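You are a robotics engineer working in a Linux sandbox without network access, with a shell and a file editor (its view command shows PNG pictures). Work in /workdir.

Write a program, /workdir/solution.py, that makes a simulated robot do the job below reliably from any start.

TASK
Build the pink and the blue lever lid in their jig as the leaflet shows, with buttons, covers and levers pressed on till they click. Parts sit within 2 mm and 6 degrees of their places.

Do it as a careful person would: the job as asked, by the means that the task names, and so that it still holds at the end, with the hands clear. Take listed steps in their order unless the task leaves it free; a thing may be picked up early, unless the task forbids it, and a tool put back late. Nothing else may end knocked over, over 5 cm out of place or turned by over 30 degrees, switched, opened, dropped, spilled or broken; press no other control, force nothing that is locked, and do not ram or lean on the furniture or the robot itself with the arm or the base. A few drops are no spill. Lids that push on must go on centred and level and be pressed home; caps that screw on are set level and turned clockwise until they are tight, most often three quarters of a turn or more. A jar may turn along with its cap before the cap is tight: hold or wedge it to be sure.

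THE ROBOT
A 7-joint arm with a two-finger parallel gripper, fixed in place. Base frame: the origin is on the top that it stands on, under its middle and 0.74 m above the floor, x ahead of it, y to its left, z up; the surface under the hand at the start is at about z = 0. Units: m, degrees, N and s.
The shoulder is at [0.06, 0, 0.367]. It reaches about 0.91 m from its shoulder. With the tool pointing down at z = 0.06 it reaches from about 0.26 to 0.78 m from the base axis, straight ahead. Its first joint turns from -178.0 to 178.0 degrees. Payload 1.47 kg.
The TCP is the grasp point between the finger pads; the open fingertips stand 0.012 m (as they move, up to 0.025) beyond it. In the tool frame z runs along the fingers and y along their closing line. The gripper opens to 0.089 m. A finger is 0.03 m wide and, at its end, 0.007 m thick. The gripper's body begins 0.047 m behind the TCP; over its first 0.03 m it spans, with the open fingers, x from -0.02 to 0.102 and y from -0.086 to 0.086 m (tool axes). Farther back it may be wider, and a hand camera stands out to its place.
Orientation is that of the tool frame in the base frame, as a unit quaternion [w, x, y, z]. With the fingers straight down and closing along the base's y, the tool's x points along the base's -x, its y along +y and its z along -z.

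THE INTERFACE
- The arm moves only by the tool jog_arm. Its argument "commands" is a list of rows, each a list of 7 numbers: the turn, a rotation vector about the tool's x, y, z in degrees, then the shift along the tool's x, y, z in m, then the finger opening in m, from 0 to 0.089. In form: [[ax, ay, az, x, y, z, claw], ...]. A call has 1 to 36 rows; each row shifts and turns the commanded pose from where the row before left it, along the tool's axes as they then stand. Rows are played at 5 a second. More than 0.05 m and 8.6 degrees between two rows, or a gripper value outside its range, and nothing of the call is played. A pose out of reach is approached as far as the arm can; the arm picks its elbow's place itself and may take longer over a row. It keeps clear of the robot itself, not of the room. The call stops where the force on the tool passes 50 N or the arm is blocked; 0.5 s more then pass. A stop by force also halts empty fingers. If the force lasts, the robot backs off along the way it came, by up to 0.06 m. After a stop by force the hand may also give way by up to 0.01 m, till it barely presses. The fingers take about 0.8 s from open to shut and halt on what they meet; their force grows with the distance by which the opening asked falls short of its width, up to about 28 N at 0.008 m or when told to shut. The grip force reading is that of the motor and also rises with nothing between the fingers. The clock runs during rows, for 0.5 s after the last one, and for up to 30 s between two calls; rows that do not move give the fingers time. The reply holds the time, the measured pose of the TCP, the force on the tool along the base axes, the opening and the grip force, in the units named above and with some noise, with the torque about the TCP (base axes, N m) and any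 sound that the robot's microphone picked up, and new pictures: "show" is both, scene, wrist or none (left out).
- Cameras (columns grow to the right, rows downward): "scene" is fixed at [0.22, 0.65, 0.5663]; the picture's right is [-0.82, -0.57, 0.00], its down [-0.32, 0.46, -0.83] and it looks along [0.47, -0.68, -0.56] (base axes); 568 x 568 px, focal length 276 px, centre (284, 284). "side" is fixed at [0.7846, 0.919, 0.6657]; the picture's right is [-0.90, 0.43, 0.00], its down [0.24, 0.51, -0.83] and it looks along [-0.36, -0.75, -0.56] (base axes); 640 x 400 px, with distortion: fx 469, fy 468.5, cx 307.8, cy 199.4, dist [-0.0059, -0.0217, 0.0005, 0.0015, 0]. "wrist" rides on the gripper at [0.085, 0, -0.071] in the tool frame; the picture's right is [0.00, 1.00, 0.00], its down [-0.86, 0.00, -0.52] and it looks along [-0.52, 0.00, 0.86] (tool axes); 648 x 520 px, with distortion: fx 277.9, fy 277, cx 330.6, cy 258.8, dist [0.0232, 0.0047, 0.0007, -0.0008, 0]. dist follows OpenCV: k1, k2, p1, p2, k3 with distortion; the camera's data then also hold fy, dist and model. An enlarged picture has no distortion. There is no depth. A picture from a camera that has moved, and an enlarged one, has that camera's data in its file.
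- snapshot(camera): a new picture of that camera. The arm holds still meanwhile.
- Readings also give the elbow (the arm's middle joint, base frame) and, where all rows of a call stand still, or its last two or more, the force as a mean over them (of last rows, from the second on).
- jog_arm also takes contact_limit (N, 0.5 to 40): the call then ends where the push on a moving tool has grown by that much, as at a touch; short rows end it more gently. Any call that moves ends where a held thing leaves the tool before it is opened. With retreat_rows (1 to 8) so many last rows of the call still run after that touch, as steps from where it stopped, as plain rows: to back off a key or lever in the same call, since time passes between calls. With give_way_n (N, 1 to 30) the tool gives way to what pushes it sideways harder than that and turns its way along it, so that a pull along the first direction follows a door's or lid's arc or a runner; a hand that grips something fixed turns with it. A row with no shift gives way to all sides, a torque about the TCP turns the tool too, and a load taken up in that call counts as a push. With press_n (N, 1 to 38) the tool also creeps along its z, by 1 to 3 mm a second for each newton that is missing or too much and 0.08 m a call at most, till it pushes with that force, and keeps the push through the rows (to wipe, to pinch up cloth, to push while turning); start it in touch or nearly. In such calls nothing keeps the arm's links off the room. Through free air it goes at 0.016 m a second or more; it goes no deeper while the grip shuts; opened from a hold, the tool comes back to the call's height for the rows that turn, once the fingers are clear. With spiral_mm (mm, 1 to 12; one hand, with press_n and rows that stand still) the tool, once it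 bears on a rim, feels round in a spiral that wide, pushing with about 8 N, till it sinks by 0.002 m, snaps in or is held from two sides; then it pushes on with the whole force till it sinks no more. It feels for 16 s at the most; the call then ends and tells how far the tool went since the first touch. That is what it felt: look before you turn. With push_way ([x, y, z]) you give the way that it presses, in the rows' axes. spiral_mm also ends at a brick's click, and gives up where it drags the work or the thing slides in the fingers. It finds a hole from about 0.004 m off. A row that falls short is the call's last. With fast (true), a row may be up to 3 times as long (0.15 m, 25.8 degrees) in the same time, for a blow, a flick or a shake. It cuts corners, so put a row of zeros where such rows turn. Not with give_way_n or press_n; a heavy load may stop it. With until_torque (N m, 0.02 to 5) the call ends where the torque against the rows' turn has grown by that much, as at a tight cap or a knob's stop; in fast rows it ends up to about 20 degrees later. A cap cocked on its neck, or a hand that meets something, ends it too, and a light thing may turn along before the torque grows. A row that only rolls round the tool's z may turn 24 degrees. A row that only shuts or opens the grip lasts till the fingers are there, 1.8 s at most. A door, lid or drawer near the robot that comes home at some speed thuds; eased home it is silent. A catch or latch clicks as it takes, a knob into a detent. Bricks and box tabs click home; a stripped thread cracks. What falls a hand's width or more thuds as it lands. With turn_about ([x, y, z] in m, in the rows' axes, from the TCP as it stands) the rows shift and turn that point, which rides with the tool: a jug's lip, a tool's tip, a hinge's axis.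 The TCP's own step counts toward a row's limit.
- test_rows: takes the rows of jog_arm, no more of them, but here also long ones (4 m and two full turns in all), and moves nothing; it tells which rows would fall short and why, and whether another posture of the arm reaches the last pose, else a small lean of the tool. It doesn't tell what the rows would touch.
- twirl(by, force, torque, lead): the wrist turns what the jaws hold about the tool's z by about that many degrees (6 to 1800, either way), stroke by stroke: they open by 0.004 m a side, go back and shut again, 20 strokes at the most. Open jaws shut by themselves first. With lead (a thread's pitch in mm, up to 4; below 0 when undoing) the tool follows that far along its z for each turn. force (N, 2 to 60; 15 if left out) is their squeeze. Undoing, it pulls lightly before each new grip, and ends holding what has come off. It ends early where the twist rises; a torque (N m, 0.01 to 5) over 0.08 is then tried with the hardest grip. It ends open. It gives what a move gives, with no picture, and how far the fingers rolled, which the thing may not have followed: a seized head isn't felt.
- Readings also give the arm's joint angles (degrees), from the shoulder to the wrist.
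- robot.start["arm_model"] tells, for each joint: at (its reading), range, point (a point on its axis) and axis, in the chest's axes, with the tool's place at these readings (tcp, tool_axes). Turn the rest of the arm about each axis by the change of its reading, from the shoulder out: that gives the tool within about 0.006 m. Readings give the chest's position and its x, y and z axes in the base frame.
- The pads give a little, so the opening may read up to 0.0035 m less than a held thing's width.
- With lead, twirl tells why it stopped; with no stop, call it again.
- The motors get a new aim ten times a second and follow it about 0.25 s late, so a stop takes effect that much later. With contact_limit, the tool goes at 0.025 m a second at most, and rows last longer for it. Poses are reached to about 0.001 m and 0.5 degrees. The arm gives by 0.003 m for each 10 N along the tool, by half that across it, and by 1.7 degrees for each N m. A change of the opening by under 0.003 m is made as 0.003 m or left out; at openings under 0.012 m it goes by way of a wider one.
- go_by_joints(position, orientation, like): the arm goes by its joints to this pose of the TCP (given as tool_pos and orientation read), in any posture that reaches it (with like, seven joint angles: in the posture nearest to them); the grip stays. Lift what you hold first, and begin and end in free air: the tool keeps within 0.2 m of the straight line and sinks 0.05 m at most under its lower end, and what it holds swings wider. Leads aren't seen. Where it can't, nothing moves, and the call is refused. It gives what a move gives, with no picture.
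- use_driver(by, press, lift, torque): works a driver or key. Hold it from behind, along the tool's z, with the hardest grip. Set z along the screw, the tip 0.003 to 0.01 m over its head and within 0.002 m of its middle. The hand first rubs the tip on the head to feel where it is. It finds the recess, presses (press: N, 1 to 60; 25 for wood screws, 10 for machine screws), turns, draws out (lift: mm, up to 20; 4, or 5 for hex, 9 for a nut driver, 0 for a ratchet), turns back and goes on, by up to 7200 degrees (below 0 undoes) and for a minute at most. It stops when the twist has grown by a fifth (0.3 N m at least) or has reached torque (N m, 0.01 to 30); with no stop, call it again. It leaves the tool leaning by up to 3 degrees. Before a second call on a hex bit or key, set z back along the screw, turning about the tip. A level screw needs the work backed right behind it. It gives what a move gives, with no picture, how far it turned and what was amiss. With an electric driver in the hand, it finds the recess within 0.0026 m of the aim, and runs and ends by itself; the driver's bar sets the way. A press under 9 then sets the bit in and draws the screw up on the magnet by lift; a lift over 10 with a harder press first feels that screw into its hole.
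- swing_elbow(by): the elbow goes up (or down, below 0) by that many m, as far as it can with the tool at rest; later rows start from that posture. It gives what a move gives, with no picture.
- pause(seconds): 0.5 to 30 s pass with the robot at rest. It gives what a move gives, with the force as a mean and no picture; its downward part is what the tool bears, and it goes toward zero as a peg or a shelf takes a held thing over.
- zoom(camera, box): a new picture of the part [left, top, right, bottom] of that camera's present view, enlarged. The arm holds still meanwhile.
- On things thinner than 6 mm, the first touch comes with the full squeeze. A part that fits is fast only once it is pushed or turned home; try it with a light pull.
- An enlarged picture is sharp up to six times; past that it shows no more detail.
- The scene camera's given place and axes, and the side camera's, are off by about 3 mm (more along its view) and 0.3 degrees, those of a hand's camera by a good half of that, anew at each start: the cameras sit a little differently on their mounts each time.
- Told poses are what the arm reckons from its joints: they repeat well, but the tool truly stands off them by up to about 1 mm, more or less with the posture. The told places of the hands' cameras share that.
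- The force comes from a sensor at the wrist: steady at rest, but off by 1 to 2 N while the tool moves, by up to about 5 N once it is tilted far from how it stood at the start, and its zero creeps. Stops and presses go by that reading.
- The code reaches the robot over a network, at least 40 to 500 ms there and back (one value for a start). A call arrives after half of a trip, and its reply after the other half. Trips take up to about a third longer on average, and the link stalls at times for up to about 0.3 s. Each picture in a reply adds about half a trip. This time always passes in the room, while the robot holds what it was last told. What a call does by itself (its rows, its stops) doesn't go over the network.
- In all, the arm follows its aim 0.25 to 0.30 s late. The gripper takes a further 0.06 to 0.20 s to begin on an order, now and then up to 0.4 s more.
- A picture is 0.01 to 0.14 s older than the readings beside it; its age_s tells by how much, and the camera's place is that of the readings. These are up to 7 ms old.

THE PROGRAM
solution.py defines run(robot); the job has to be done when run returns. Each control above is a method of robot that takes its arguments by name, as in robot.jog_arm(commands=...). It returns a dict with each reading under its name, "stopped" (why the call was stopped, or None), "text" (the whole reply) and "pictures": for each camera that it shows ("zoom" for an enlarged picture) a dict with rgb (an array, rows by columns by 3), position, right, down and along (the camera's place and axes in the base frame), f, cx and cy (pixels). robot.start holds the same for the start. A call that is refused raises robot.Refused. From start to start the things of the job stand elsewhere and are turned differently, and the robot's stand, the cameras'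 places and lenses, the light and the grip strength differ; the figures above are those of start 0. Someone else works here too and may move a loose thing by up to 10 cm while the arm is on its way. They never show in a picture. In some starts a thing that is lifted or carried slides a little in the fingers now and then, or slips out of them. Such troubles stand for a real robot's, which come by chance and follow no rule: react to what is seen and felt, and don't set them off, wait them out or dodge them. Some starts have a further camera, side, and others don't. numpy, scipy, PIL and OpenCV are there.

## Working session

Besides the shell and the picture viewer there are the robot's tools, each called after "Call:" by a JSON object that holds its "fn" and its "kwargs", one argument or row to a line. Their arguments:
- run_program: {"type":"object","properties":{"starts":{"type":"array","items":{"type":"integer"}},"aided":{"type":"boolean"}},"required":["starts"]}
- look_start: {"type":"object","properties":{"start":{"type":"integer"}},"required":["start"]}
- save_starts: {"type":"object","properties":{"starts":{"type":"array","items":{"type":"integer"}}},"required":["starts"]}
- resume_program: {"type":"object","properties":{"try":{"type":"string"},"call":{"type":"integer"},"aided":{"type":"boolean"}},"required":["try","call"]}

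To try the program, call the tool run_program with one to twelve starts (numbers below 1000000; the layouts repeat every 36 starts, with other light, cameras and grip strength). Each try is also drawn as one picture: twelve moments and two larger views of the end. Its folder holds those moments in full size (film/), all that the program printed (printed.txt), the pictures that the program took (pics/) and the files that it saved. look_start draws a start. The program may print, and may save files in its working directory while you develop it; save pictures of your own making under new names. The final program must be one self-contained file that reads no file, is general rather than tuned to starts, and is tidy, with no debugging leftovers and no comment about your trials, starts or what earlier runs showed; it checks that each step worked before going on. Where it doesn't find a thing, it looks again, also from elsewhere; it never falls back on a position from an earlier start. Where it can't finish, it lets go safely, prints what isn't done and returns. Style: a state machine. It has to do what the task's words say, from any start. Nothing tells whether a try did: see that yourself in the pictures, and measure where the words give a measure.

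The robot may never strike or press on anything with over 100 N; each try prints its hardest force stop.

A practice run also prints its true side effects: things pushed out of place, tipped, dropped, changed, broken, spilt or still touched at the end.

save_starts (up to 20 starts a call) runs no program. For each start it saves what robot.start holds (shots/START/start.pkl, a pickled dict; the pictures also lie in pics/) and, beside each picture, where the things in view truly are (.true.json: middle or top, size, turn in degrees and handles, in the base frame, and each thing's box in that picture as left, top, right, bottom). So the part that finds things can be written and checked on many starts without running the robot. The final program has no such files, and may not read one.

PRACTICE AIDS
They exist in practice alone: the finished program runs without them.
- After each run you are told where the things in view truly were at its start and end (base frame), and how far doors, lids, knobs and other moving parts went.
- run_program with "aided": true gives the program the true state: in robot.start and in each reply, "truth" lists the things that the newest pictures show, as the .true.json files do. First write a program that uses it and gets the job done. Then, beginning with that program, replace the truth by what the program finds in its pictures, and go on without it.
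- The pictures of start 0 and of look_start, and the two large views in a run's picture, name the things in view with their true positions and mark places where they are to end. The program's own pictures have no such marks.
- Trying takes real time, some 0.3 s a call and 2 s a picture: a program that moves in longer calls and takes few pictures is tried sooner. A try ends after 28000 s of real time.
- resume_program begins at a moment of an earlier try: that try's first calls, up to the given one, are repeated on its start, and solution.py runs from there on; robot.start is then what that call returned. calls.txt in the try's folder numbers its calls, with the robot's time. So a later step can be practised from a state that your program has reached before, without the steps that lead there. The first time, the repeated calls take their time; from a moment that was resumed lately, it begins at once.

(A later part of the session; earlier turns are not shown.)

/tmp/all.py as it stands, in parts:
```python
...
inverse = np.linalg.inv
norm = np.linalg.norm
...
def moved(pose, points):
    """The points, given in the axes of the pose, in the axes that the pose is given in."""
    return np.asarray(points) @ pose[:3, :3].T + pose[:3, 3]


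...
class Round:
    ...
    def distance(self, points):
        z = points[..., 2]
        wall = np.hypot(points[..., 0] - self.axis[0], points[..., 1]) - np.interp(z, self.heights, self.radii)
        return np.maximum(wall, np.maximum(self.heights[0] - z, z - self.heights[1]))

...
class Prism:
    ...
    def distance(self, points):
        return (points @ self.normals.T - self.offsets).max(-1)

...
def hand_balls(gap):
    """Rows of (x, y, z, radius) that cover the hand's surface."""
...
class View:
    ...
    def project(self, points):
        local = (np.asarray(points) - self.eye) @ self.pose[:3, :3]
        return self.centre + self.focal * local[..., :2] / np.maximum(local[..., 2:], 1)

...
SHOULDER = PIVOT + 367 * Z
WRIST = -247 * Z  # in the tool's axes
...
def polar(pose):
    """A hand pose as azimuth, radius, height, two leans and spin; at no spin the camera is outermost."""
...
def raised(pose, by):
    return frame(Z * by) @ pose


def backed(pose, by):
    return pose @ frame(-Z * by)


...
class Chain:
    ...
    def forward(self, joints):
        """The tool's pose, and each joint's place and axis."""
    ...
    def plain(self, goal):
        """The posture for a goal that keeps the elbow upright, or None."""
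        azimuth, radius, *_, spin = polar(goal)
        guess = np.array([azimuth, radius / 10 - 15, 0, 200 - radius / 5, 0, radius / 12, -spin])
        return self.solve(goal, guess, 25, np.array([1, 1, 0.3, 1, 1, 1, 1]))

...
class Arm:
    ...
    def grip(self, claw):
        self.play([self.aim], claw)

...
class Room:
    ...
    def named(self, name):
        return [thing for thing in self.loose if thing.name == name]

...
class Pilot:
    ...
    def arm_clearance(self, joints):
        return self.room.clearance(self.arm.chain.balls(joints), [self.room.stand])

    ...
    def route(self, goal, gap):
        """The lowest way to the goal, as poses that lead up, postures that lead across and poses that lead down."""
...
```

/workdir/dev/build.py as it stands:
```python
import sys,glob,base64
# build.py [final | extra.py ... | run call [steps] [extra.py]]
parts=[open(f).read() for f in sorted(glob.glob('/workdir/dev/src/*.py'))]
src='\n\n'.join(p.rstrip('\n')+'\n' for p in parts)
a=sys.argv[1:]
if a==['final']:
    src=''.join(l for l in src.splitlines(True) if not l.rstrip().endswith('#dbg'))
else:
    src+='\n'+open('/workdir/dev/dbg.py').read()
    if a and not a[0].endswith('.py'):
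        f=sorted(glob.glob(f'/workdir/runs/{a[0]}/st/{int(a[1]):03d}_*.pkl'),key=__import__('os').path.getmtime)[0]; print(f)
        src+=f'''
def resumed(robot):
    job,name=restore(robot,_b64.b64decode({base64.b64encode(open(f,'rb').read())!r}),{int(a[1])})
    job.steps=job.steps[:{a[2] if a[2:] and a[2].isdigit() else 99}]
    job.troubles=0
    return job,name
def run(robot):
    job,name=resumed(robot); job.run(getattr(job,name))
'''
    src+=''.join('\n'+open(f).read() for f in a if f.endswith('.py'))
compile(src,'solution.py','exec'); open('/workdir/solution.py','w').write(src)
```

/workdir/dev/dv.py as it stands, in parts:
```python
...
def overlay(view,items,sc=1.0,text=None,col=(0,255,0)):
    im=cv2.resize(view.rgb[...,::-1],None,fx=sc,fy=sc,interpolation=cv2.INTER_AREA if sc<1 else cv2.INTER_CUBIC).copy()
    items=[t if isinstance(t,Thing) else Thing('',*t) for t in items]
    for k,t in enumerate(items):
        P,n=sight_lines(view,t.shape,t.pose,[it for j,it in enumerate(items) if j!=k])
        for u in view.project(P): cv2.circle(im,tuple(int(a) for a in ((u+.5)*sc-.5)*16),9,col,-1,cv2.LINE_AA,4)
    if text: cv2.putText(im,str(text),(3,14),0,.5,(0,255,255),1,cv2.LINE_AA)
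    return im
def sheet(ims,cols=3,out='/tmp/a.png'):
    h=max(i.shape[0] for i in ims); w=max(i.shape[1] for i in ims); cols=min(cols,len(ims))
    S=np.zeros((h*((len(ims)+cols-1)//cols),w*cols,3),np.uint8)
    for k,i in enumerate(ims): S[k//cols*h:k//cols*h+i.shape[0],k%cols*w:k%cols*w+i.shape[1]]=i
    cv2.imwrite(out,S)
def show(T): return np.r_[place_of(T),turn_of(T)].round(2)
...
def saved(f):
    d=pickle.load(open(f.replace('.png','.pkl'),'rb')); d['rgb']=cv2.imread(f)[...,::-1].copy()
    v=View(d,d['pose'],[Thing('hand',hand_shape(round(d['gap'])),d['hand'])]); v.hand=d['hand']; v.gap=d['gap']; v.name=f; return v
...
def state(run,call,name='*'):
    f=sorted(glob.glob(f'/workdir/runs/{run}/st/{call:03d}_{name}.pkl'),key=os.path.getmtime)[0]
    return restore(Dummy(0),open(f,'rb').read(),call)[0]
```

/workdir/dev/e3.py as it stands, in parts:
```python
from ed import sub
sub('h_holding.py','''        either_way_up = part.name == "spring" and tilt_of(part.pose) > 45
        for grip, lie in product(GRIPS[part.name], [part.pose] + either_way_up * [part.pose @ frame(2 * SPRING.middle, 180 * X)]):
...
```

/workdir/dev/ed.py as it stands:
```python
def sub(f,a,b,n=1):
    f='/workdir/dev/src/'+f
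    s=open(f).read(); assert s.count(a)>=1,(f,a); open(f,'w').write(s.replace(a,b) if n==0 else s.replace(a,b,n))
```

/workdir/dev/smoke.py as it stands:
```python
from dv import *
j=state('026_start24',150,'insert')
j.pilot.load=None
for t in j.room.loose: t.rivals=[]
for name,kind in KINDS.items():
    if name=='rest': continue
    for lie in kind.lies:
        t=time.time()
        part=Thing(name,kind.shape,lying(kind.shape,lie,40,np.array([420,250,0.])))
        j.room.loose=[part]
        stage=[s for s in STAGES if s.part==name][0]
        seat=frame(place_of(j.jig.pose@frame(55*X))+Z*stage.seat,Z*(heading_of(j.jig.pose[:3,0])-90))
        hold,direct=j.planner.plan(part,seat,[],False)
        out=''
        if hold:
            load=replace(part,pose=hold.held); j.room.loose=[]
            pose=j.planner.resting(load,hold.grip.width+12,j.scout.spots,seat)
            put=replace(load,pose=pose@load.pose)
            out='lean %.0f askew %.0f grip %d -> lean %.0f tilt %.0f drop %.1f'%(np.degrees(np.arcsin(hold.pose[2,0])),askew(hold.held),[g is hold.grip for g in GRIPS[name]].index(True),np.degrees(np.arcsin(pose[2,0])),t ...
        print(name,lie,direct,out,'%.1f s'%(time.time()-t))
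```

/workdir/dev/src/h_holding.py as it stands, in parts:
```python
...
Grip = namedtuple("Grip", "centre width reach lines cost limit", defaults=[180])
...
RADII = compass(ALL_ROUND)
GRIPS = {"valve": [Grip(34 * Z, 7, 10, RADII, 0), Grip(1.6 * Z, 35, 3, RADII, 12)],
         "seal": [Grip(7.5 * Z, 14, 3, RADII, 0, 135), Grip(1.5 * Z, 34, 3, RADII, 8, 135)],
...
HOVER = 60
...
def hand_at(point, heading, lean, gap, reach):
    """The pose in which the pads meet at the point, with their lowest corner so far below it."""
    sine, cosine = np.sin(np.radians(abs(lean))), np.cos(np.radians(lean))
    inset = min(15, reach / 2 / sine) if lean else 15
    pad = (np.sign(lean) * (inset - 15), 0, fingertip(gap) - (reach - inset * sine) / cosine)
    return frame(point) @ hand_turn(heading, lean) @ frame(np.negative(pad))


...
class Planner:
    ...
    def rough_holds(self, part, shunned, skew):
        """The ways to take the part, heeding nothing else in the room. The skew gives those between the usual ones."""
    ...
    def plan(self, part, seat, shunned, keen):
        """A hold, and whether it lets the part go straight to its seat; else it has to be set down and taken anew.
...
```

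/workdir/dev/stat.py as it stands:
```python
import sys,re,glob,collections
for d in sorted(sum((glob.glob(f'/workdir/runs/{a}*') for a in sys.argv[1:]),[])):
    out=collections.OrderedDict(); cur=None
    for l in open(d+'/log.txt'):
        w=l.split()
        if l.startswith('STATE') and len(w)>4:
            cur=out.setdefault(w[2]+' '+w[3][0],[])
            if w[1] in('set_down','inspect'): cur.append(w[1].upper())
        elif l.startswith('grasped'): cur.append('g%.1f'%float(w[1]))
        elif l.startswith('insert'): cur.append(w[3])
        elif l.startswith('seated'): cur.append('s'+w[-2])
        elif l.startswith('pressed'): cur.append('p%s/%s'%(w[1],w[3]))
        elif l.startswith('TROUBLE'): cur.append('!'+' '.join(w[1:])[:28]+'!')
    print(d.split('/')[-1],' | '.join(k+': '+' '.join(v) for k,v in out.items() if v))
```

```bash
cd /workdir/dev; cat > tt.py <<'E'
from dv import *
j=state('027_start22',84,'choose')
part=j.room.named('valve')[0]; print(show(part.pose), show(j.scout.leaflet.pose))
ch=j.arm.chain
rows=[]
for skew in (0,5):
  for h in j.planner.rough_holds(part,[],skew):
    if h.opening-h.grip.width>10: continue
    b=hand_balls(round(h.opening)); worst=(99,'')
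    for back in (0,20,40,60):
        p=backed(h.pose,back); B=moved(p,b[:,:3])
        for t in j.room.fixed+j.room.loose:
            if t is part or t.name=='table': continue
            d=(t.shape.distance(moved(inverse(t.pose),B))-b[:,3]-t.margin)
            worst=min(worst,(round(d.min(),1),t.name,back,tuple(b[d.argmin(),:3].round())))
    qs=[ch.plain(p) for p in (h.pose,backed(h.pose,60))]
    a=[None if q is None else round(j.pilot.arm_clearance(q)) for q in qs]
    rows.append((min(worst[0],*[x if x is not None else -99 for x in a]),h.grip.width,np.round(polar(h.pose)),round(norm(moved(h.pose,WRIST)-SHOULDER)),worst,a,None if qs[0] is None else qs[0].round()))
for r in sorted(rows,key=lambda r:-r[0])[:14:2]: print(*[str(x).replace('np.float64','') for x in r])
print(len(rows)); print()
for r in sorted(rows,key=lambda r:-r[4][0])[:14:2]: print(*[str(x).replace('np.float64','') for x in r])
E
python3 tt.py
```

```text
[844. 112.   0.   0.   0.   0.] [661.6 -83.    0.    0.    0.   45. ]
-2.3 35 [  9. 784.  28. -42. -37. -49.] 697 ((-2.3), 'leaflet', 0, ((-21.0), (50.0), (-47.0))) [40, 40] [ 22.  85. -10.  44. -66.  42. 111.]
-2.9 7 [  8. 786.  52. -35. -44. -38.] 662 ((-2.9), 'leaflet', 0, ((-21.0), (40.0), (-47.0))) [40, 40] [ 21.  76. -13.  58. -76.  29. 116.]
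-3.3 35 [  9. 784.  30. -42. -37. -49.] 696 ((-3.3), 'leaflet', 0, ((-21.0), (50.0), (-47.0))) [40, 40] [ 22.  85. -10.  44. -66.  42. 111.]
-3.7 7 [  9. 787.  52. -44. -33. -54.] 708 ((-3.7), 'leaflet', 0, ((21.0), (56.0), (-47.0))) [40, 40] [ 21.  87.  -9.  37. -60.  49. 106.]
-4.2 7 [  9. 786.  50. -39. -41. -44.] 677 ((-4.2), 'leaflet', 0, ((-21.0), (56.0), (-47.0))) [40, 40] [ 22.  78. -12.  53. -72.  36. 115.]
-4.7 7 [  8. 786.  51. -31. -39. -38.] 667 ((-4.7), 'leaflet', 0, ((21.0), (56.0), (-64.0))) [40, 40] [ 19.  75. -11.  57. -65.  27. 104.]
-4.7 7 [  9. 787.  50. -44. -33. -54.] 709 ((-4.7), 'leaflet', 0, ((21.0), (56.0), (-47.0))) [40, 40] [ 21.  87.  -9.  36. -59.  49. 106.]
444

-2.3 35 [  9. 784.  28. -42. -37. -49.] 697 ((-2.3), 'leaflet', 0, ((-21.0), (50.0), (-47.0))) [40, 40] [ 22.  85. -10.  44. -66.  42. 111.]
-2.9 7 [  8. 786.  52. -35. -44. -38.] 662 ((-2.9), 'leaflet', 0, ((-21.0), (40.0), (-47.0))) [40, 40] [ 21.  76. -13.  58. -76.  29. 116.]
-3.3 35 [  9. 784.  30. -42. -37. -49.] 696 ((-3.3), 'leaflet', 0, ((-21.0), (50.0), (-47.0))) [40, 40] [ 22.  85. -10.  44. -66.  42. 111.]
-3.7 7 [  9. 787.  52. -44. -33. -54.] 708 ((-3.7), 'leaflet', 0, ((21.0), (56.0), (-47.0))) [40, 40] [ 21.  87.  -9.  37. -60.  49. 106.]
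-4.2 7 [  9. 786.  50. -39. -41. -44.] 677 ((-4.2), 'leaflet', 0, ((-21.0), (56.0), (-47.0))) [40, 40] [ 22.  78. -12.  53. -72.  36. 115.]
-4.7 7 [  8. 786.  51. -31. -39. -38.] 667 ((-4.7), 'leaflet', 0, ((21.0), (56.0), (-64.0))) [40, 40] [ 19.  75. -11.  57. -65.  27. 104.]
-4.7 7 [  9. 787.  50. -44. -33. -54.] 709 ((-4.7), 'leaflet', 0, ((21.0), (56.0), (-47.0))) [40, 40] [ 21.  87.  -9.  36. -59.  49. 106.]
```

View /workdir/runs/027_start22/film.png

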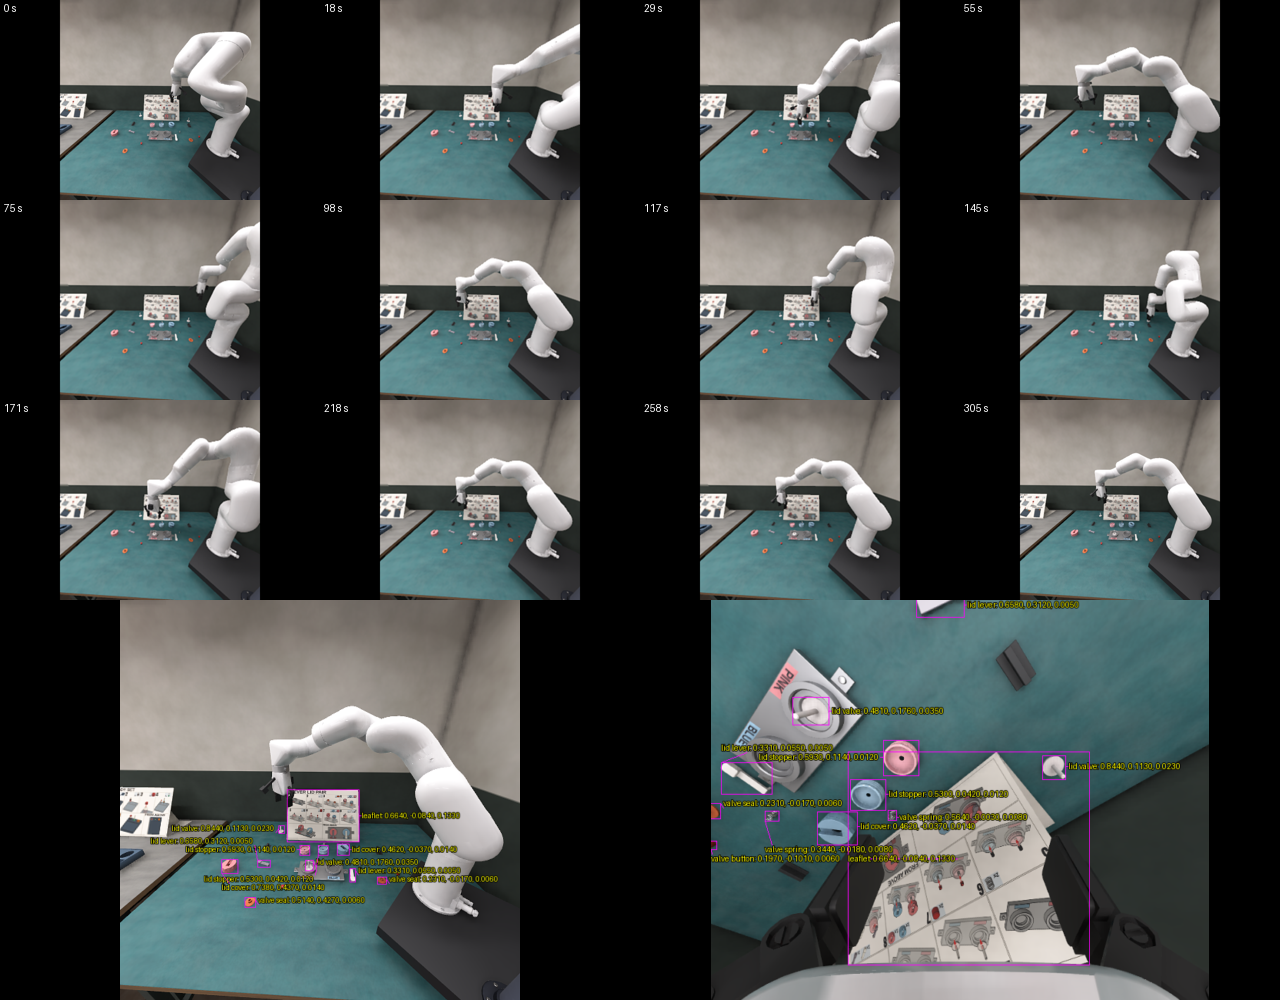

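```bash
cd /workdir/dev; cat > tt.py <<'E'
from dv import *
import dv
j=state('027_start22',84,'choose')
part=j.room.named('valve')[0]; print(j.scout.leaflet.margin, moved(inverse(j.scout.leaflet.pose),part.middle))
ch=j.arm.chain; ch.low[3]=20
L=j.scout.leaflet
rows=[]
for cz in (34,41):
 for head in np.arange(0,360,3.):
  for lean in (-28,14,20,28,34,40,45,50,56,62,68):
    pose=hand_at(moved(part.pose,cz*Z),head,lean,7,10 if cz==34 else 5)
    d=norm(moved(pose,WRIST)-SHOULDER)
    if d>760: continue
    b=hand_balls(14); c=min((L.shape.distance(moved(inverse(L.pose)@backed(pose,k),b[:,:3]))-b[:,3]).min() for k in (0,20,40))
    if c<0: continue
    q=ch.plain(pose)
    if q is None: continue
    t=(moved(pose,b[:,:3])[:,2]-b[:,3]).min()
    rows.append((round(c,1),cz,head,lean,round(d),q.round(),round(t)))
for lim in (36,30,26):
    print(lim)
    for r in sorted([r for r in rows if r[5][3]>=lim and abs(r[5][6])<165],key=lambda r:-r[0])[:5]: print(*r)
for j4 in (60,50,40,36,30,25,20,15):
    P=ch.forward(np.array([0,60,0,j4,0,60,0.]))[1]; print(j4,round(norm(P[5]-P[1]),1),end='; ')
E
python3 tt.py
```

```text
2 [266.8   9.1  23. ]
36
7.2 41 225.0 62 706 [ 23.  86. -10.  39. -68.  52. 114.] 28
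5.3 41 225.0 56 705 [ 22.  84.  -9.  40. -61.  49. 108.] 36
4.6 41 228.0 62 695 [ 24.  82. -10.  46. -71.  47. 117.] 28
4.5 41 225.0 68 709 [ 25.  89. -10.  36. -73.  55. 118.] 15
2.7 41 228.0 56 695 [ 22.  80.  -9.  47. -64.  45. 110.] 36
30
7.8 41 222.0 56 715 [ 22.  90.  -8.  30. -58.  55. 104.] 36
7.2 41 225.0 62 706 [ 23.  86. -10.  39. -68.  52. 114.] 28
5.3 41 225.0 56 705 [ 22.  84.  -9.  40. -61.  49. 108.] 36
4.6 41 228.0 62 695 [ 24.  82. -10.  46. -71.  47. 117.] 28
4.5 41 225.0 68 709 [ 25.  89. -10.  36. -73.  55. 118.] 15
26
9.7 41 222.0 62 717 [ 23.  93.  -9.  26. -63.  58. 108.] 28
7.8 41 222.0 56 715 [ 22.  90.  -8.  30. -58.  55. 104.] 36
7.2 41 225.0 62 706 [ 23.  86. -10.  39. -68.  52. 114.] 28
5.3 41 225.0 56 705 [ 22.  84.  -9.  40. -61.  49. 108.] 36
4.6 41 228.0 62 695 [ 24.  82. -10.  46. -71.  47. 117.] 28
60 615.4; 50 630.9; 40 641.7; 36 644.6; 30 647.6; 25 648.7; 20 648.6; 15 647.3; 
```

```bash
cd /workdir/dev; cat > e4.py <<'E'
from ed import sub
sub('h_holding.py','''"valve": [Grip(34 * Z, 7, 10, RADII, 0), Grip(1.6 * Z, 35, 3, RADII, 12)],''','''"valve": [Grip(34 * Z, 7, 10, RADII, 0), Grip(41 * Z, 7, 5, RADII, 8), Grip(1.6 * Z, 35, 3, RADII, 12)],''')
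E
python3 e4.py; cat > tt.py <<'E'
from dv import *
j=state('027_start22',84,'choose')
part=j.room.named('valve')[0]
t=time.time(); print(j.plan(part),time.time()-t)
print(np.round(j.pilot.route(backed(j.hold.pose,HOVER),14)[1]))
E
python3 tt.py; python3 smoke.py | wc -l; python3 build.py
```

```text
plan valve [844. 112.   0.   0.   0.   0.] [  8.7 785.8  62.  -46.  -33.7 -53.7] open 21 cost 29.6 False
True 4.116417646408081
[[ 27.  57.  -7.  66. -64.  53. 108.]]
19
```

Call:
{"fn": "run_program", "kwargs": {
  "starts": [22,23]
}}

```text
start 22: the program ran to its end; ended at 798 s after 472 calls; force stops 0; side effects: none; picture: runs/028_start22/film.png
truly, at the start (base frame, m): lid valve middle [0.844, 0.113, 0.023], turned -45.0 degrees; valve seal middle [0.514, 0.427, 0.006], turned 21.0 degrees; lid stopper middle [0.593, 0.114, 0.012], turned -89.0 degrees; valve spring middle [0.564, -0.003, 0.008], turned -132.0 degrees; lid valve middle [0.375, -0.238, 0.023], turned 153.0 degrees; valve seal middle [0.231, -0.017, 0.006], turned -17.0 degrees; lid stopper middle [0.53, 0.042, 0.012], turned -33.0 degrees; valve spring middle [0.344, -0.018, 0.008], turned -21.0 degrees; valve button middle [0.483, 0.308, 0.006], turned 95.0 degrees; lid cover middle [0.738, 0.437, 0.014], turned 138.0 degrees; lid lever middle [0.658, 0.312, 0.005], turned -156.0 degrees; valve button middle [0.197, -0.101, 0.006], turned -6.0 degrees; lid cover middle [0.462, -0.037, 0.014], turned -6.0 degrees; lid lever middle [0.331, 0.055, 0.005], turned -45.0 degrees; leaflet middle [0.664, -0.084, 0.133], turned -135.0 degrees
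truly, at the end (base frame, m): lid valve middle [0.403, 0.099, 0.035], turned -77.0 degrees; valve seal middle [0.403, 0.099, 0.022], turned -3.0 degrees; lid stopper middle [0.481, 0.177, 0.032], turned -79.0 degrees; valve spring middle [0.403, 0.1, 0.041], turned -116.0 degrees; lid valve middle [0.481, 0.177, 0.035], turned -152.0 degrees; valve seal middle [0.481, 0.177, 0.022], turned 12.0 degrees; lid stopper middle [0.403, 0.1, 0.032], turned -17.0 degrees; valve spring middle [0.481, 0.177, 0.041], turned 7.0 degrees; valve button middle [0.481, 0.177, 0.056], turned 75.0 degrees; lid cover middle [0.482, 0.176, 0.052], turned -45.0 degrees; lid lever middle [0.467, 0.191, 0.063], turned -45.0 degrees; valve button middle [0.403, 0.099, 0.056], turned 37.0 degrees; lid cover middle [0.405, 0.098, 0.052], turned -45.0 degrees; lid lever middle [0.39, 0.113, 0.063], turned -45.0 degrees; leaflet middle [0.664, -0.084, 0.133], turned -135.0 degrees
Both lids are built.

start 23: the program ran to its end; ended at 1059 s after 596 calls; force stops 0; side effects: none; picture: runs/028_start23/film.png
truly, at the start (base frame, m): lid valve middle [0.505, 0.128, 0.023], turned 26.0 degrees; valve seal middle [0.416, 0.317, 0.006], turned 9.0 degrees; lid stopper middle [0.414, 0.197, 0.012], turned -63.0 degrees; valve spring middle [0.594, 0.085, 0.008], turned -151.0 degrees; lid valve middle [0.3, -0.065, 0.023], turned -110.0 degrees; valve seal middle [0.286, -0.156, 0.006], turned -88.0 degrees; lid stopper middle [0.385, -0.038, 0.012], turned -59.0 degrees; valve spring middle [0.243, -0.099, 0.008], turned 173.0 degrees; valve button middle [0.632, 0.227, 0.006], turned -70.0 degrees; lid cover middle [0.449, 0.018, 0.014], turned -132.0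 degrees; lid lever middle [0.361, 0.025, 0.005], turned -127.0 degrees; valve button middle [0.21, -0.375, 0.006], turned 122.0 degrees; lid cover middle [0.184, -0.196, 0.014], turned 69.0 degrees; lid lever middle [0.169, -0.11, 0.005], turned -121.0 degrees; leaflet middle [0.492, -0.172, 0.133], turned -136.0 degrees
truly, at the end (base frame, m): lid valve middle [0.227, -0.007, 0.035], turned -1.0 degrees; valve seal middle [0.227, -0.007, 0.022], turned -10.0 degrees; lid stopper middle [0.304, 0.071, 0.032], turned -77.0 degrees; valve spring middle [0.227, -0.007, 0.041], turned -150.0 degrees; lid valve middle [0.304, 0.071, 0.035], turned -68.0 degrees; valve seal middle [0.304, 0.071, 0.022], turned -29.0 degrees; lid stopper middle [0.227, -0.007, 0.032], turned -58.0 degrees; valve spring middle [0.304, 0.071, 0.041], turned -136.0 degrees; valve button middle [0.227, -0.007, 0.056], turned -93.0 degrees; lid cover middle [0.305, 0.069, 0.052], turned -45.0 degrees; lid lever middle [0.397, 0.185, 0.005], turned -61.0 degrees; valve button middle [0.304, 0.071, 0.056], turned -155.0 degrees; lid cover middle [0.228, -0.008, 0.052], turned -45.0 degrees; lid lever middle [0.169, -0.11, 0.005], turned -121.0 degrees; leaflet middle [0.492, -0.172, 0.133], turned -136.0 degrees
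seal of the blue lid: the fingers did not close on it
lever of the pink lid: the fingers met something on their way down
lever of the pink lid: the fingers met something on their way down
lever of the pink lid: the fingers met something on their way down
lever of the pink lid: the fingers met something on their way down
lever of the pink lid: there is no free way for the arm
lever of the pink lid: there is no free way for the arm
lever of the pink lid: there is no free way for the arm
Not done: lever of the pink lid, lever of the blue lid
```

```bash
cd /workdir/dev; python3 stat.py 028; awk '/STATE choose lever pink/{f=1} f' ../runs/028_start23/log.txt | grep -v "^   view" | sed 's/  */ /g; s/ F \[[^]]*\]//' | cut -c1-190 | grep -v "^ t.* g[0-9.]* *$" | head -70
```

```text
028_start22 valve p: g6.8 12.1 s0.74 | valve b: g6.8 SET_DOWN g6.8 12.5 s0.69 | seal p: g14.0 16.3 s0.66 | seal b: g13.6 16.1 s0.62 | stopper p: g50.8 19.4 s0.61 | stopper b: g50.4 19.9 s0.59 | spring p: g12.4 38.2 s0.62 | spring b: g12.8 38.7 s0.56 | button p: g13.6 49.9 s0.75 p1/16.1 | button b: g14.0 51.6 s0.80 p1/18.3 | cover p: g59.6 SET_DOWN g60.0 39.3 s0.58 p1/26.4 | cover b: g60.0 39.4 s0.61 p1/13.7 | lever p: g18.0 61.5 s0.55 p1/18.6 | lever b: g18.0 70.3 63.1 s0.60 p1/12.5
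028_start23 valve p: g6.8 12.0 s0.68 | valve b: g6.8 SET_DOWN g6.8 12.5 s0.62 | seal p: g14.0 16.7 s0.65 | seal b: g0.0 !the fingers did not close on! g13.1 SET_DOWN g12.8 16.0 s0.58 | stopper p: g50.8 19.5 s0.63 | stopper b: g50.8 SET_DOWN g50.0 19.7 s0.61 | spring p: g12.8 39.6 s0.43 | spring b: g12.4 SET_DOWN g12.4 38.3 s0.43 | button p: g14.0 51.1 s0.71 p1/27.0 | button b: g14.0 SET_DOWN g14.0 51.2 s0.68 p1/24.0 | cover p: g59.9 39.5 s0.55 p1/2.9 | cover b: g59.9 SET_DOWN g59.6 40.0 s0.58 p1/16.5 | lever p: !the fingers met something on! !the fingers met something on! !the fingers met something on! !the fingers met something on! g18.0 SET_DOWN g18.0 !there is no free way for the! SET_DOWN g18.0 !there is no free way for the! SET_DOWN g18.0 !there is no free way for the!
STATE choose lever pink 854 s call 463
plan lever [ 362.8 25.6 -1.2 -2.4 -1.3 -126.3] [ 8.5 322.4 27. -0. -0. 45.2] open 24.8 cost 6.5 True
STATE approach lever pink 855 s call 463
 seen lever pale [ 360.8 25.4 2.8 -5.4 -1.9 -127.3] (831, 0.94, 1.0, 0.69) w4.0; doubts
 stereo [ 360.6 25.1 2.3 -5.3 -2.8 -127.3] 0.67; [67. 63. 63. 13. 18. 17. 18. 19. 18. 42. 45. 44.]
plan lever [ 360.6 25.1 2.3 -5.3 -2.8 -127.3] [ 8.4 320.6 27.4 -0. -0. 44.2] open 24.8 cost 8.1 True
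STATE grasp lever pink 864 s call 472
 t856.7 [ 8.4 321.6 30.5 -0. 0.1 44.4] J [ 8. 22. 0. 156. -2. 2. -43.] g24.8 stopped in row 11: the force on the tool changed by as much as was asked; the commanded pose now lies on the row'
TROUBLE the fingers met something on their way down
STATE recover lever pink 867 s call 475
STATE choose lever pink 868 s call 476
plan lever [ 360.6 25.1 2.3 -5.3 -2.8 -127.3] [ 8.4 320.6 27.4 0. 0. -135.8] open 24.8 cost 10.4 True
STATE approach lever pink 868 s call 476
 seen lever pale [ 361.5 25.5 2.6 -6.1 -3.2 -127.3] (876, 0.86, 1.0, 0.62) w3.8; doubts
 stereo [ 361.5 25.6 2.8 -6. -3.1 -127.3] 0.52; [52. 51. 49. 16. 24. 24. 19. 23. 22. 37. 37. 33.]
plan lever [ 361.5 25.6 2.8 -6. -3.1 -127.3] [ 8.5 321.6 27.6 0. 0. -135.9] open 24.8 cost 7.9 True
STATE grasp lever pink 877 s call 484
 t877.5 [ 8.4 322. 30.2 0.1 -0.1 -135.7] J [ 8. 22. 0. 156. 1. 1. 135.] g24.8 stopped in row 11: the force on the tool changed by as much as was asked; the commanded pose now lies on the row
TROUBLE the fingers met something on their way down
STATE recover lever pink 880 s call 487
STATE choose lever pink 881 s call 488
plan lever [ 361.5 25.6 2.8 -6. -3.1 -127.3] [ 8.5 321.6 27.6 0. 0. -135.9] open 24.8 cost 17.9 True
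STATE approach lever pink 881 s call 488
 seen lever pale [ 361.5 25.6 3. -7.5 -3.2 -127.2] (884, 0.86, 1.0, 0.57) w3.7; doubts
 stereo [ 361.4 25.4 2.6 -6. -3. -127.3] 0.49; [49. 49. 48. 16. 22. 22. 19. 20. 16. 35. 29. 29.]
plan lever [ 361.4 25.4 2.6 -6. -3. -127.3] [ 8.4 321.5 27.4 0. 0. -135.8] open 24.8 cost 17.9 True
STATE grasp lever pink 890 s call 495
 t893.6 [ 8.5 322.1 29.7 -0. 0. -136. ] J [ 9. 23. -0. 156. 3. 1. 134.] g24.8 stopped in row 12: the force on the tool changed by as much as was asked; the commanded pose now lies on the row
TROUBLE the fingers met something on their way down
STATE recover lever pink 893 s call 497
STATE choose lever pink 893 s call 498
plan lever [ 361.4 25.4 2.6 -6. -3. -127.3] [ 8.4 321.5 27.4 -0. -0. 44.2] open 24.8 cost 19.5 True
STATE approach lever pink 894 s call 498
 seen lever pale [ 360.7 25.3 3. -5.6 -1.9 -127.5] (826, 0.91, 1.0, 0.68) w4.0; doubts
 stereo [ 360.5 25.1 2.4 -5.2 -2.8 -127.5] 0.64; [64. 62. 62. 17. 18. 17. 17. 19. 18. 41. 43. 43.]
plan lever [ 360.5 25.1 2.4 -5.2 -2.8 -127.5] [ 8.4 320.6 27.4 -0. -0. 44.1] open 24.8 cost 18.0 True
STATE grasp lever pink 905 s call 506
 t914.7 [ 8.2 321. 30.3 0.1 0. 44.3] J [ 8. 22. 0. 156. -1. 1. -43.] g24.8 stopped in row 12: the force on the tool changed by as much as was asked; the commanded pose now lies on the row's 
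TROUBLE the fingers met something on their way down
STATE recover lever pink 909 s call 508
STATE choose lever pink 909 s call 509
plan lever [ 360.5 25.1 2.4 -5.2 -2.8 -127.5] [ 8.4 320.5 31.6 -19.5 20.1 44.1] open 24.8 cost 12.7 False
STATE approach lever pink 910 s call 509
 seen lever pale [ 358. 21.5 3.7 0.6 0.1 -127.2] (467, 0.85, 1.0, 0.46) w4.0; doubts [384. 56.]
 stereo [ 360.8 25.1 2.9 -5.3 -3.1 -127.4] 0.59; [59. 57. 24. 13. 16. 12. 15. 17. 17. 29. 19. 18.]
plan lever [ 360.8 25.1 2.9 -5.3 -3.1 -127.4] [ 8.4 320.8 32. -19.5 20.1 44.2] open 24.8 cost 12.2 False
STATE grasp lever pink 919 s call 517
grasped 18.0 [ 0. 0.5 0.3 0.1 -0.1 0.1]
STATE set_down lever pink 923 s call 520
 t941.2 [ 20. 417.9 36.1 -23. 1.2 86.7] J [ 33. 32. -6. 131. -43. 29. -39.] g18.0 stopped in row 9: the force on the tool changed by as much as was asked; the commanded pose now lies on the 
 seen lever pale [460.4 116.2 1.7 -4.5 -7.4 -73.5] (638, 0.87, 1.0, 0.53) w4.0; doubts
 stereo [459.5 119. 3. -3.4 -3.9 -73.5] 0.61; [61. 60. 26. 14. 16. 20. 14. 17. 15. 39. 24. 20.]
STATE choose lever pink 936 s call 531
plan lever [459.5 119. 3. -3.4 -3.9 -73.5] [ 20.3 417.9 28.1 -0. -0. 86.1] open 31.8 cost 1.4 True
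STATE approach lever pink 936 s call 531
 seen lever pale [459.5 118.9 2.4 -2.4 -4.7 -73.5] (816, 0.9, 1.0, 0.72) w4.0; doubts
 stereo [459.3 119.2 2.9 -3.3 -3.8 -73.5] 0.63; [63. 61. 61. 19. 21. 22. 14. 20. 17. 42. 39. 34.]
plan lever [459.3 119.2 2.9 -3.3 -3.8 -73.5] [ 20.4 417.7 28. -0. -0. 86.1] open 31.8 cost 0.9 True
STATE grasp lever pink 947 s call 540
grasped 18.0 [-0.1 -0.5 0.1 -0. -0. 0. ]
STATE carry lever pink 950 s call 543
TROUBLE there is no free way for the arm
STATE recover lever pink 952 s call 543
STATE set_down lever pink 954 s call 544
 t978.4 [ 24.1 404.6 31.9 4.5 -0.2 86.5] J [ 15. 29. 8. 140. 5. 11. -94.] g18.0 stopped in row 9: the force on the tool changed by as much as was asked; the commanded pose now lies on the ro
 seen lever pale [438.1 141.2 2.5 -3.4 -4. -69. ] (877, 0.93, 1.0, 0.73) w4.0; doubts
 stereo [438.1 141.4 2.9 -3.1 -4.1 -69. ] 0.64; [64. 61. 61. 19. 12. 19. 15. 16. 12. 44. 42. 39.]
STATE choose lever pink 967 s call 554
plan lever [438.1 141.4 2.9 -3.1 -4.1 -69. ] [ 24.4 404.4 28. -0. -0. 86.5] open 31.8 cost 1.1 True
STATE approach lever pink 967 s call 554
```

```bash
cd /workdir/dev; awk '/STATE choose lever pink/{f=1} f' ../runs/028_start23/log.txt | grep -B3 -A1 "stopped in row 1[12]" | sed 's/  */ /g' | cut -c1-140 | head -14; awk '/STATE choose lever pink/{f=1} f' ../runs/028_start23/log.txt | grep "^   view" | head -4;  awk '/STATE choose seal blue/{f=1} f' ../runs/028_start23/log.txt | grep -v "^STATE"| sed 's/  */ /g' | cut -c1-150 | head -24
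```

```text
plan lever [ 360.6 25.1 2.3 -5.3 -2.8 -127.3] [ 8.4 320.6 27.4 -0. -0. 44.2] open 24.8 cost 8.1 True
STATE grasp lever pink 864 s call 472
 t853.1 [ 8.3 320.7 87.2 -0. 0.1 44.4] J [ 7. 8. 1. 159. -0. 13. -44.] F [ 0.6 -0.8 -0.5] g24.8 
 t856.7 [ 8.4 321.6 30.5 -0. 0.1 44.4] J [ 8. 22. 0. 156. -2. 2. -43.] F [ 0.7 -0.8 -0.2] g24.8 stopped in row 11: the force on the tool cha
 t857.9 [ 8.4 320.7 91. -0. 0.1 44.3] J [ 7. 7. 2. 159. -1. 14. -44.] F [ 0.1 -0.8 -0.5] g24.8 
--
plan lever [ 361.5 25.6 2.8 -6. -3.1 -127.3] [ 8.5 321.6 27.6 0. 0. -135.9] open 24.8 cost 7.9 True
STATE grasp lever pink 877 s call 484
 t873.9 [ 8.4 321.7 87.4 0. -0.1 -135.6] J [ 8. 8. 0. 159. -0. 13. 136.] F [ 0.5 -0.7 -0.1] g24.8 
 t877.5 [ 8.4 322. 30.2 0.1 -0.1 -135.7] J [ 8. 22. 0. 156. 1. 1. 135.] F [ 0.4 -1. 0.3] g24.8 stopped in row 11: the force on the tool chan
 t878.7 [ 8.5 320.7 90. 0. -0.1 -135.8] J [ 10. 7. -1. 159. 1. 13. 135.] F [ 0.2 -0.8 -0.5] g24.8 
--
 t889.6 [ 8.5 322. 87.3 -0. -0.3 -136. ] J [ 11. 8. -2. 159. 1. 13. 136.] F [ 0.4 -0.6 -0.7] g24.8 
plan lever [ 361.4 25.4 2.6 -6. -3. -127.3] [ 8.4 321.5 27.4 0. 0. -135.8] open 24.8 cost 17.9 True
   view 72
   view 73
   view 74
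   view 75
plan seal [415.5 318.3 0. 0. 0. 0. ] [ 41.8 477.2 29.4 -0. -0. 68.2] open 28 cost 0.0 False
 t277.0 [ 16.2 253. 123.5 -0.9 0.6 69. ] J [ 12. -13. 6. 172. 1. 21. -69.] F [ 0.2 -0.5 -0.3] g27.5 
 t279.6 [ 41.8 477. 122.6 0.1 0. 68. ] J [ 40. 22. 2. 127. -1. 32. -67.] F [ 0.2 -0.5 0. ] g27.5 
 t281.4 [ 41.9 477.2 90.2 0.1 0. 67.9] J [ 40. 26. 2. 127. -2. 27. -67.] F [ 0.3 -0.6 0. ] g27.5 
 t282.5 [ 41.8 477.2 90.2 0.1 0. 68. ] J [ 40. 26. 2. 127. -2. 27. -67.] F [ 0.2 -0.6 0. ] g27.5 
 view 29
 seen seal orange [415.7 317.4 0. 0. 0. 0. ] (764, 0.94, 1.0, 0.56) w4.0; doubts
plan seal [415.7 317.4 0. 0. 0. 0. ] [ 41.7 476.7 29.4 -0. -0. 68.3] open 28 cost 0.0 False
 t288.7 [ 41.8 477.2 29.2 0.1 0. 68. ] J [ 40. 36. 2. 125. -2. 20. -66.] F [ 0. -0.3 0.1] g27.5 
 t290.2 [ 41.8 477. 29.1 0.1 0. 68. ] J [ 40. 36. 2. 125. -2. 19. -66.] F [ 0. -0.3 0.1] g0.0 
grasped 0.0 [0.4 0.1 0.3 0.1 0.1 0.2]
 t291.5 [ 41.8 477. 29.1 0.1 0. 68. ] J [ 40. 36. 2. 125. -2. 19. -66.] F [ 0. -0.3 0.1] g28.1 
 t292.7 [ 41.7 476.5 88.7 0.1 0. 68.1] J [ 39. 26. 3. 127. -2. 27. -66.] F [ 0.6 -0.7 -0.2] g28.1 
TROUBLE the fingers did not close on it
 t293.9 [ 41.7 476.6 88.8 0.1 0. 68.1] J [ 39. 26. 3. 127. -2. 27. -66.] F [ 0.3 -0.5 0.1] g28.1 
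plan seal [415.7 317.4 0. 0. 0. 0. ] [ 41.7 476.7 29.4 -0. -0. 38.3] open 28 cost 0.3 False
 t297.5 [ 41.7 476.7 88.7 0. 0.1 38.4] J [ 46. 26. -4. 127. 4. 27. -42.] F [ 0.4 -0.3 -0.2] g28.1 
 t298.7 [ 41.7 476.7 88.6 0.1 -0. 38.3] J [ 46. 26. -4. 127. 4. 27. -42.] F [ 0.2 -0.4 -0.1] g28.1 
 view 30
 seen seal orange [452.7 274.8 0. 0. 0. 0. ] (355, 0.93, 0.51, 0.59) w0.5; doubts
plan seal [452.7 274.8 0. 0. 0. 0. ] [ 35. 479.3 29.4 -0. -0. 35. ] open 28 cost 0.0 False
 t303.0 [ 35.1 479.3 88.6 0.1 0.1 34.9] J [ 42. 27. -7. 126. 7. 27. -40.] F [ 0.4 -0.3 -0.1] g28.1 
 t304.2 [ 35. 479.3 88.6 -0.1 0.1 35. ] J [ 42. 27. -7. 126. 7. 27. -40.] F [ 0.3 -0.3 0. ] g28.1 
 view 31
```

```bash
cd /workdir/dev; cat > tt.py <<'E'
from dv import *
j=state('028_start23',472,'grasp')
b=hand_balls(25); p=raised(j.hold.pose,3); B=moved(p,b[:,:3])
for t in j.room.fixed+j.room.loose:
    d=t.shape.distance(moved(inverse(t.pose),B))-b[:,3]
    if d.min()<15: print(t.name,t.colour,round(d.min(),1),b[d.argmin(),:3].round(),B[d.argmin()].round(),moved(inverse(j.jig.pose),B[d.argmin()]).round())
ims=[]
for n in (72,73):
    v=saved('/workdir/runs/028_start23/v%03d.png'%n)
    im=overlay(v,[j.part,j.jig],1.3)
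    for u in v.project(B[(b[:,2]>22)]): cv2.circle(im,tuple(int(a*1.3) for a in u),2,(0,0,255),-1)
    ims.append(im)
sheet(ims)
E
python3 tt.py
```

```text
table  5.5 [-15. -20.  25.] [353.  47.   6.] [ 72. -51.   6.]
jig  3.4 [ 15. -20.  16.] [371.  71.  15.] [102. -47.  15.]
button red 12.4 [-21. -60. -47.] [317.  67.  77.] [ 61. -12.  77.]
cover pink 2.0 [-16. -40. -38.] [336.  58.  69.] [ 69. -32.  69.]
lever pale 3.6 [-15. -12.  20.] [358.  42.  10.] [ 73. -58.  10.]
```

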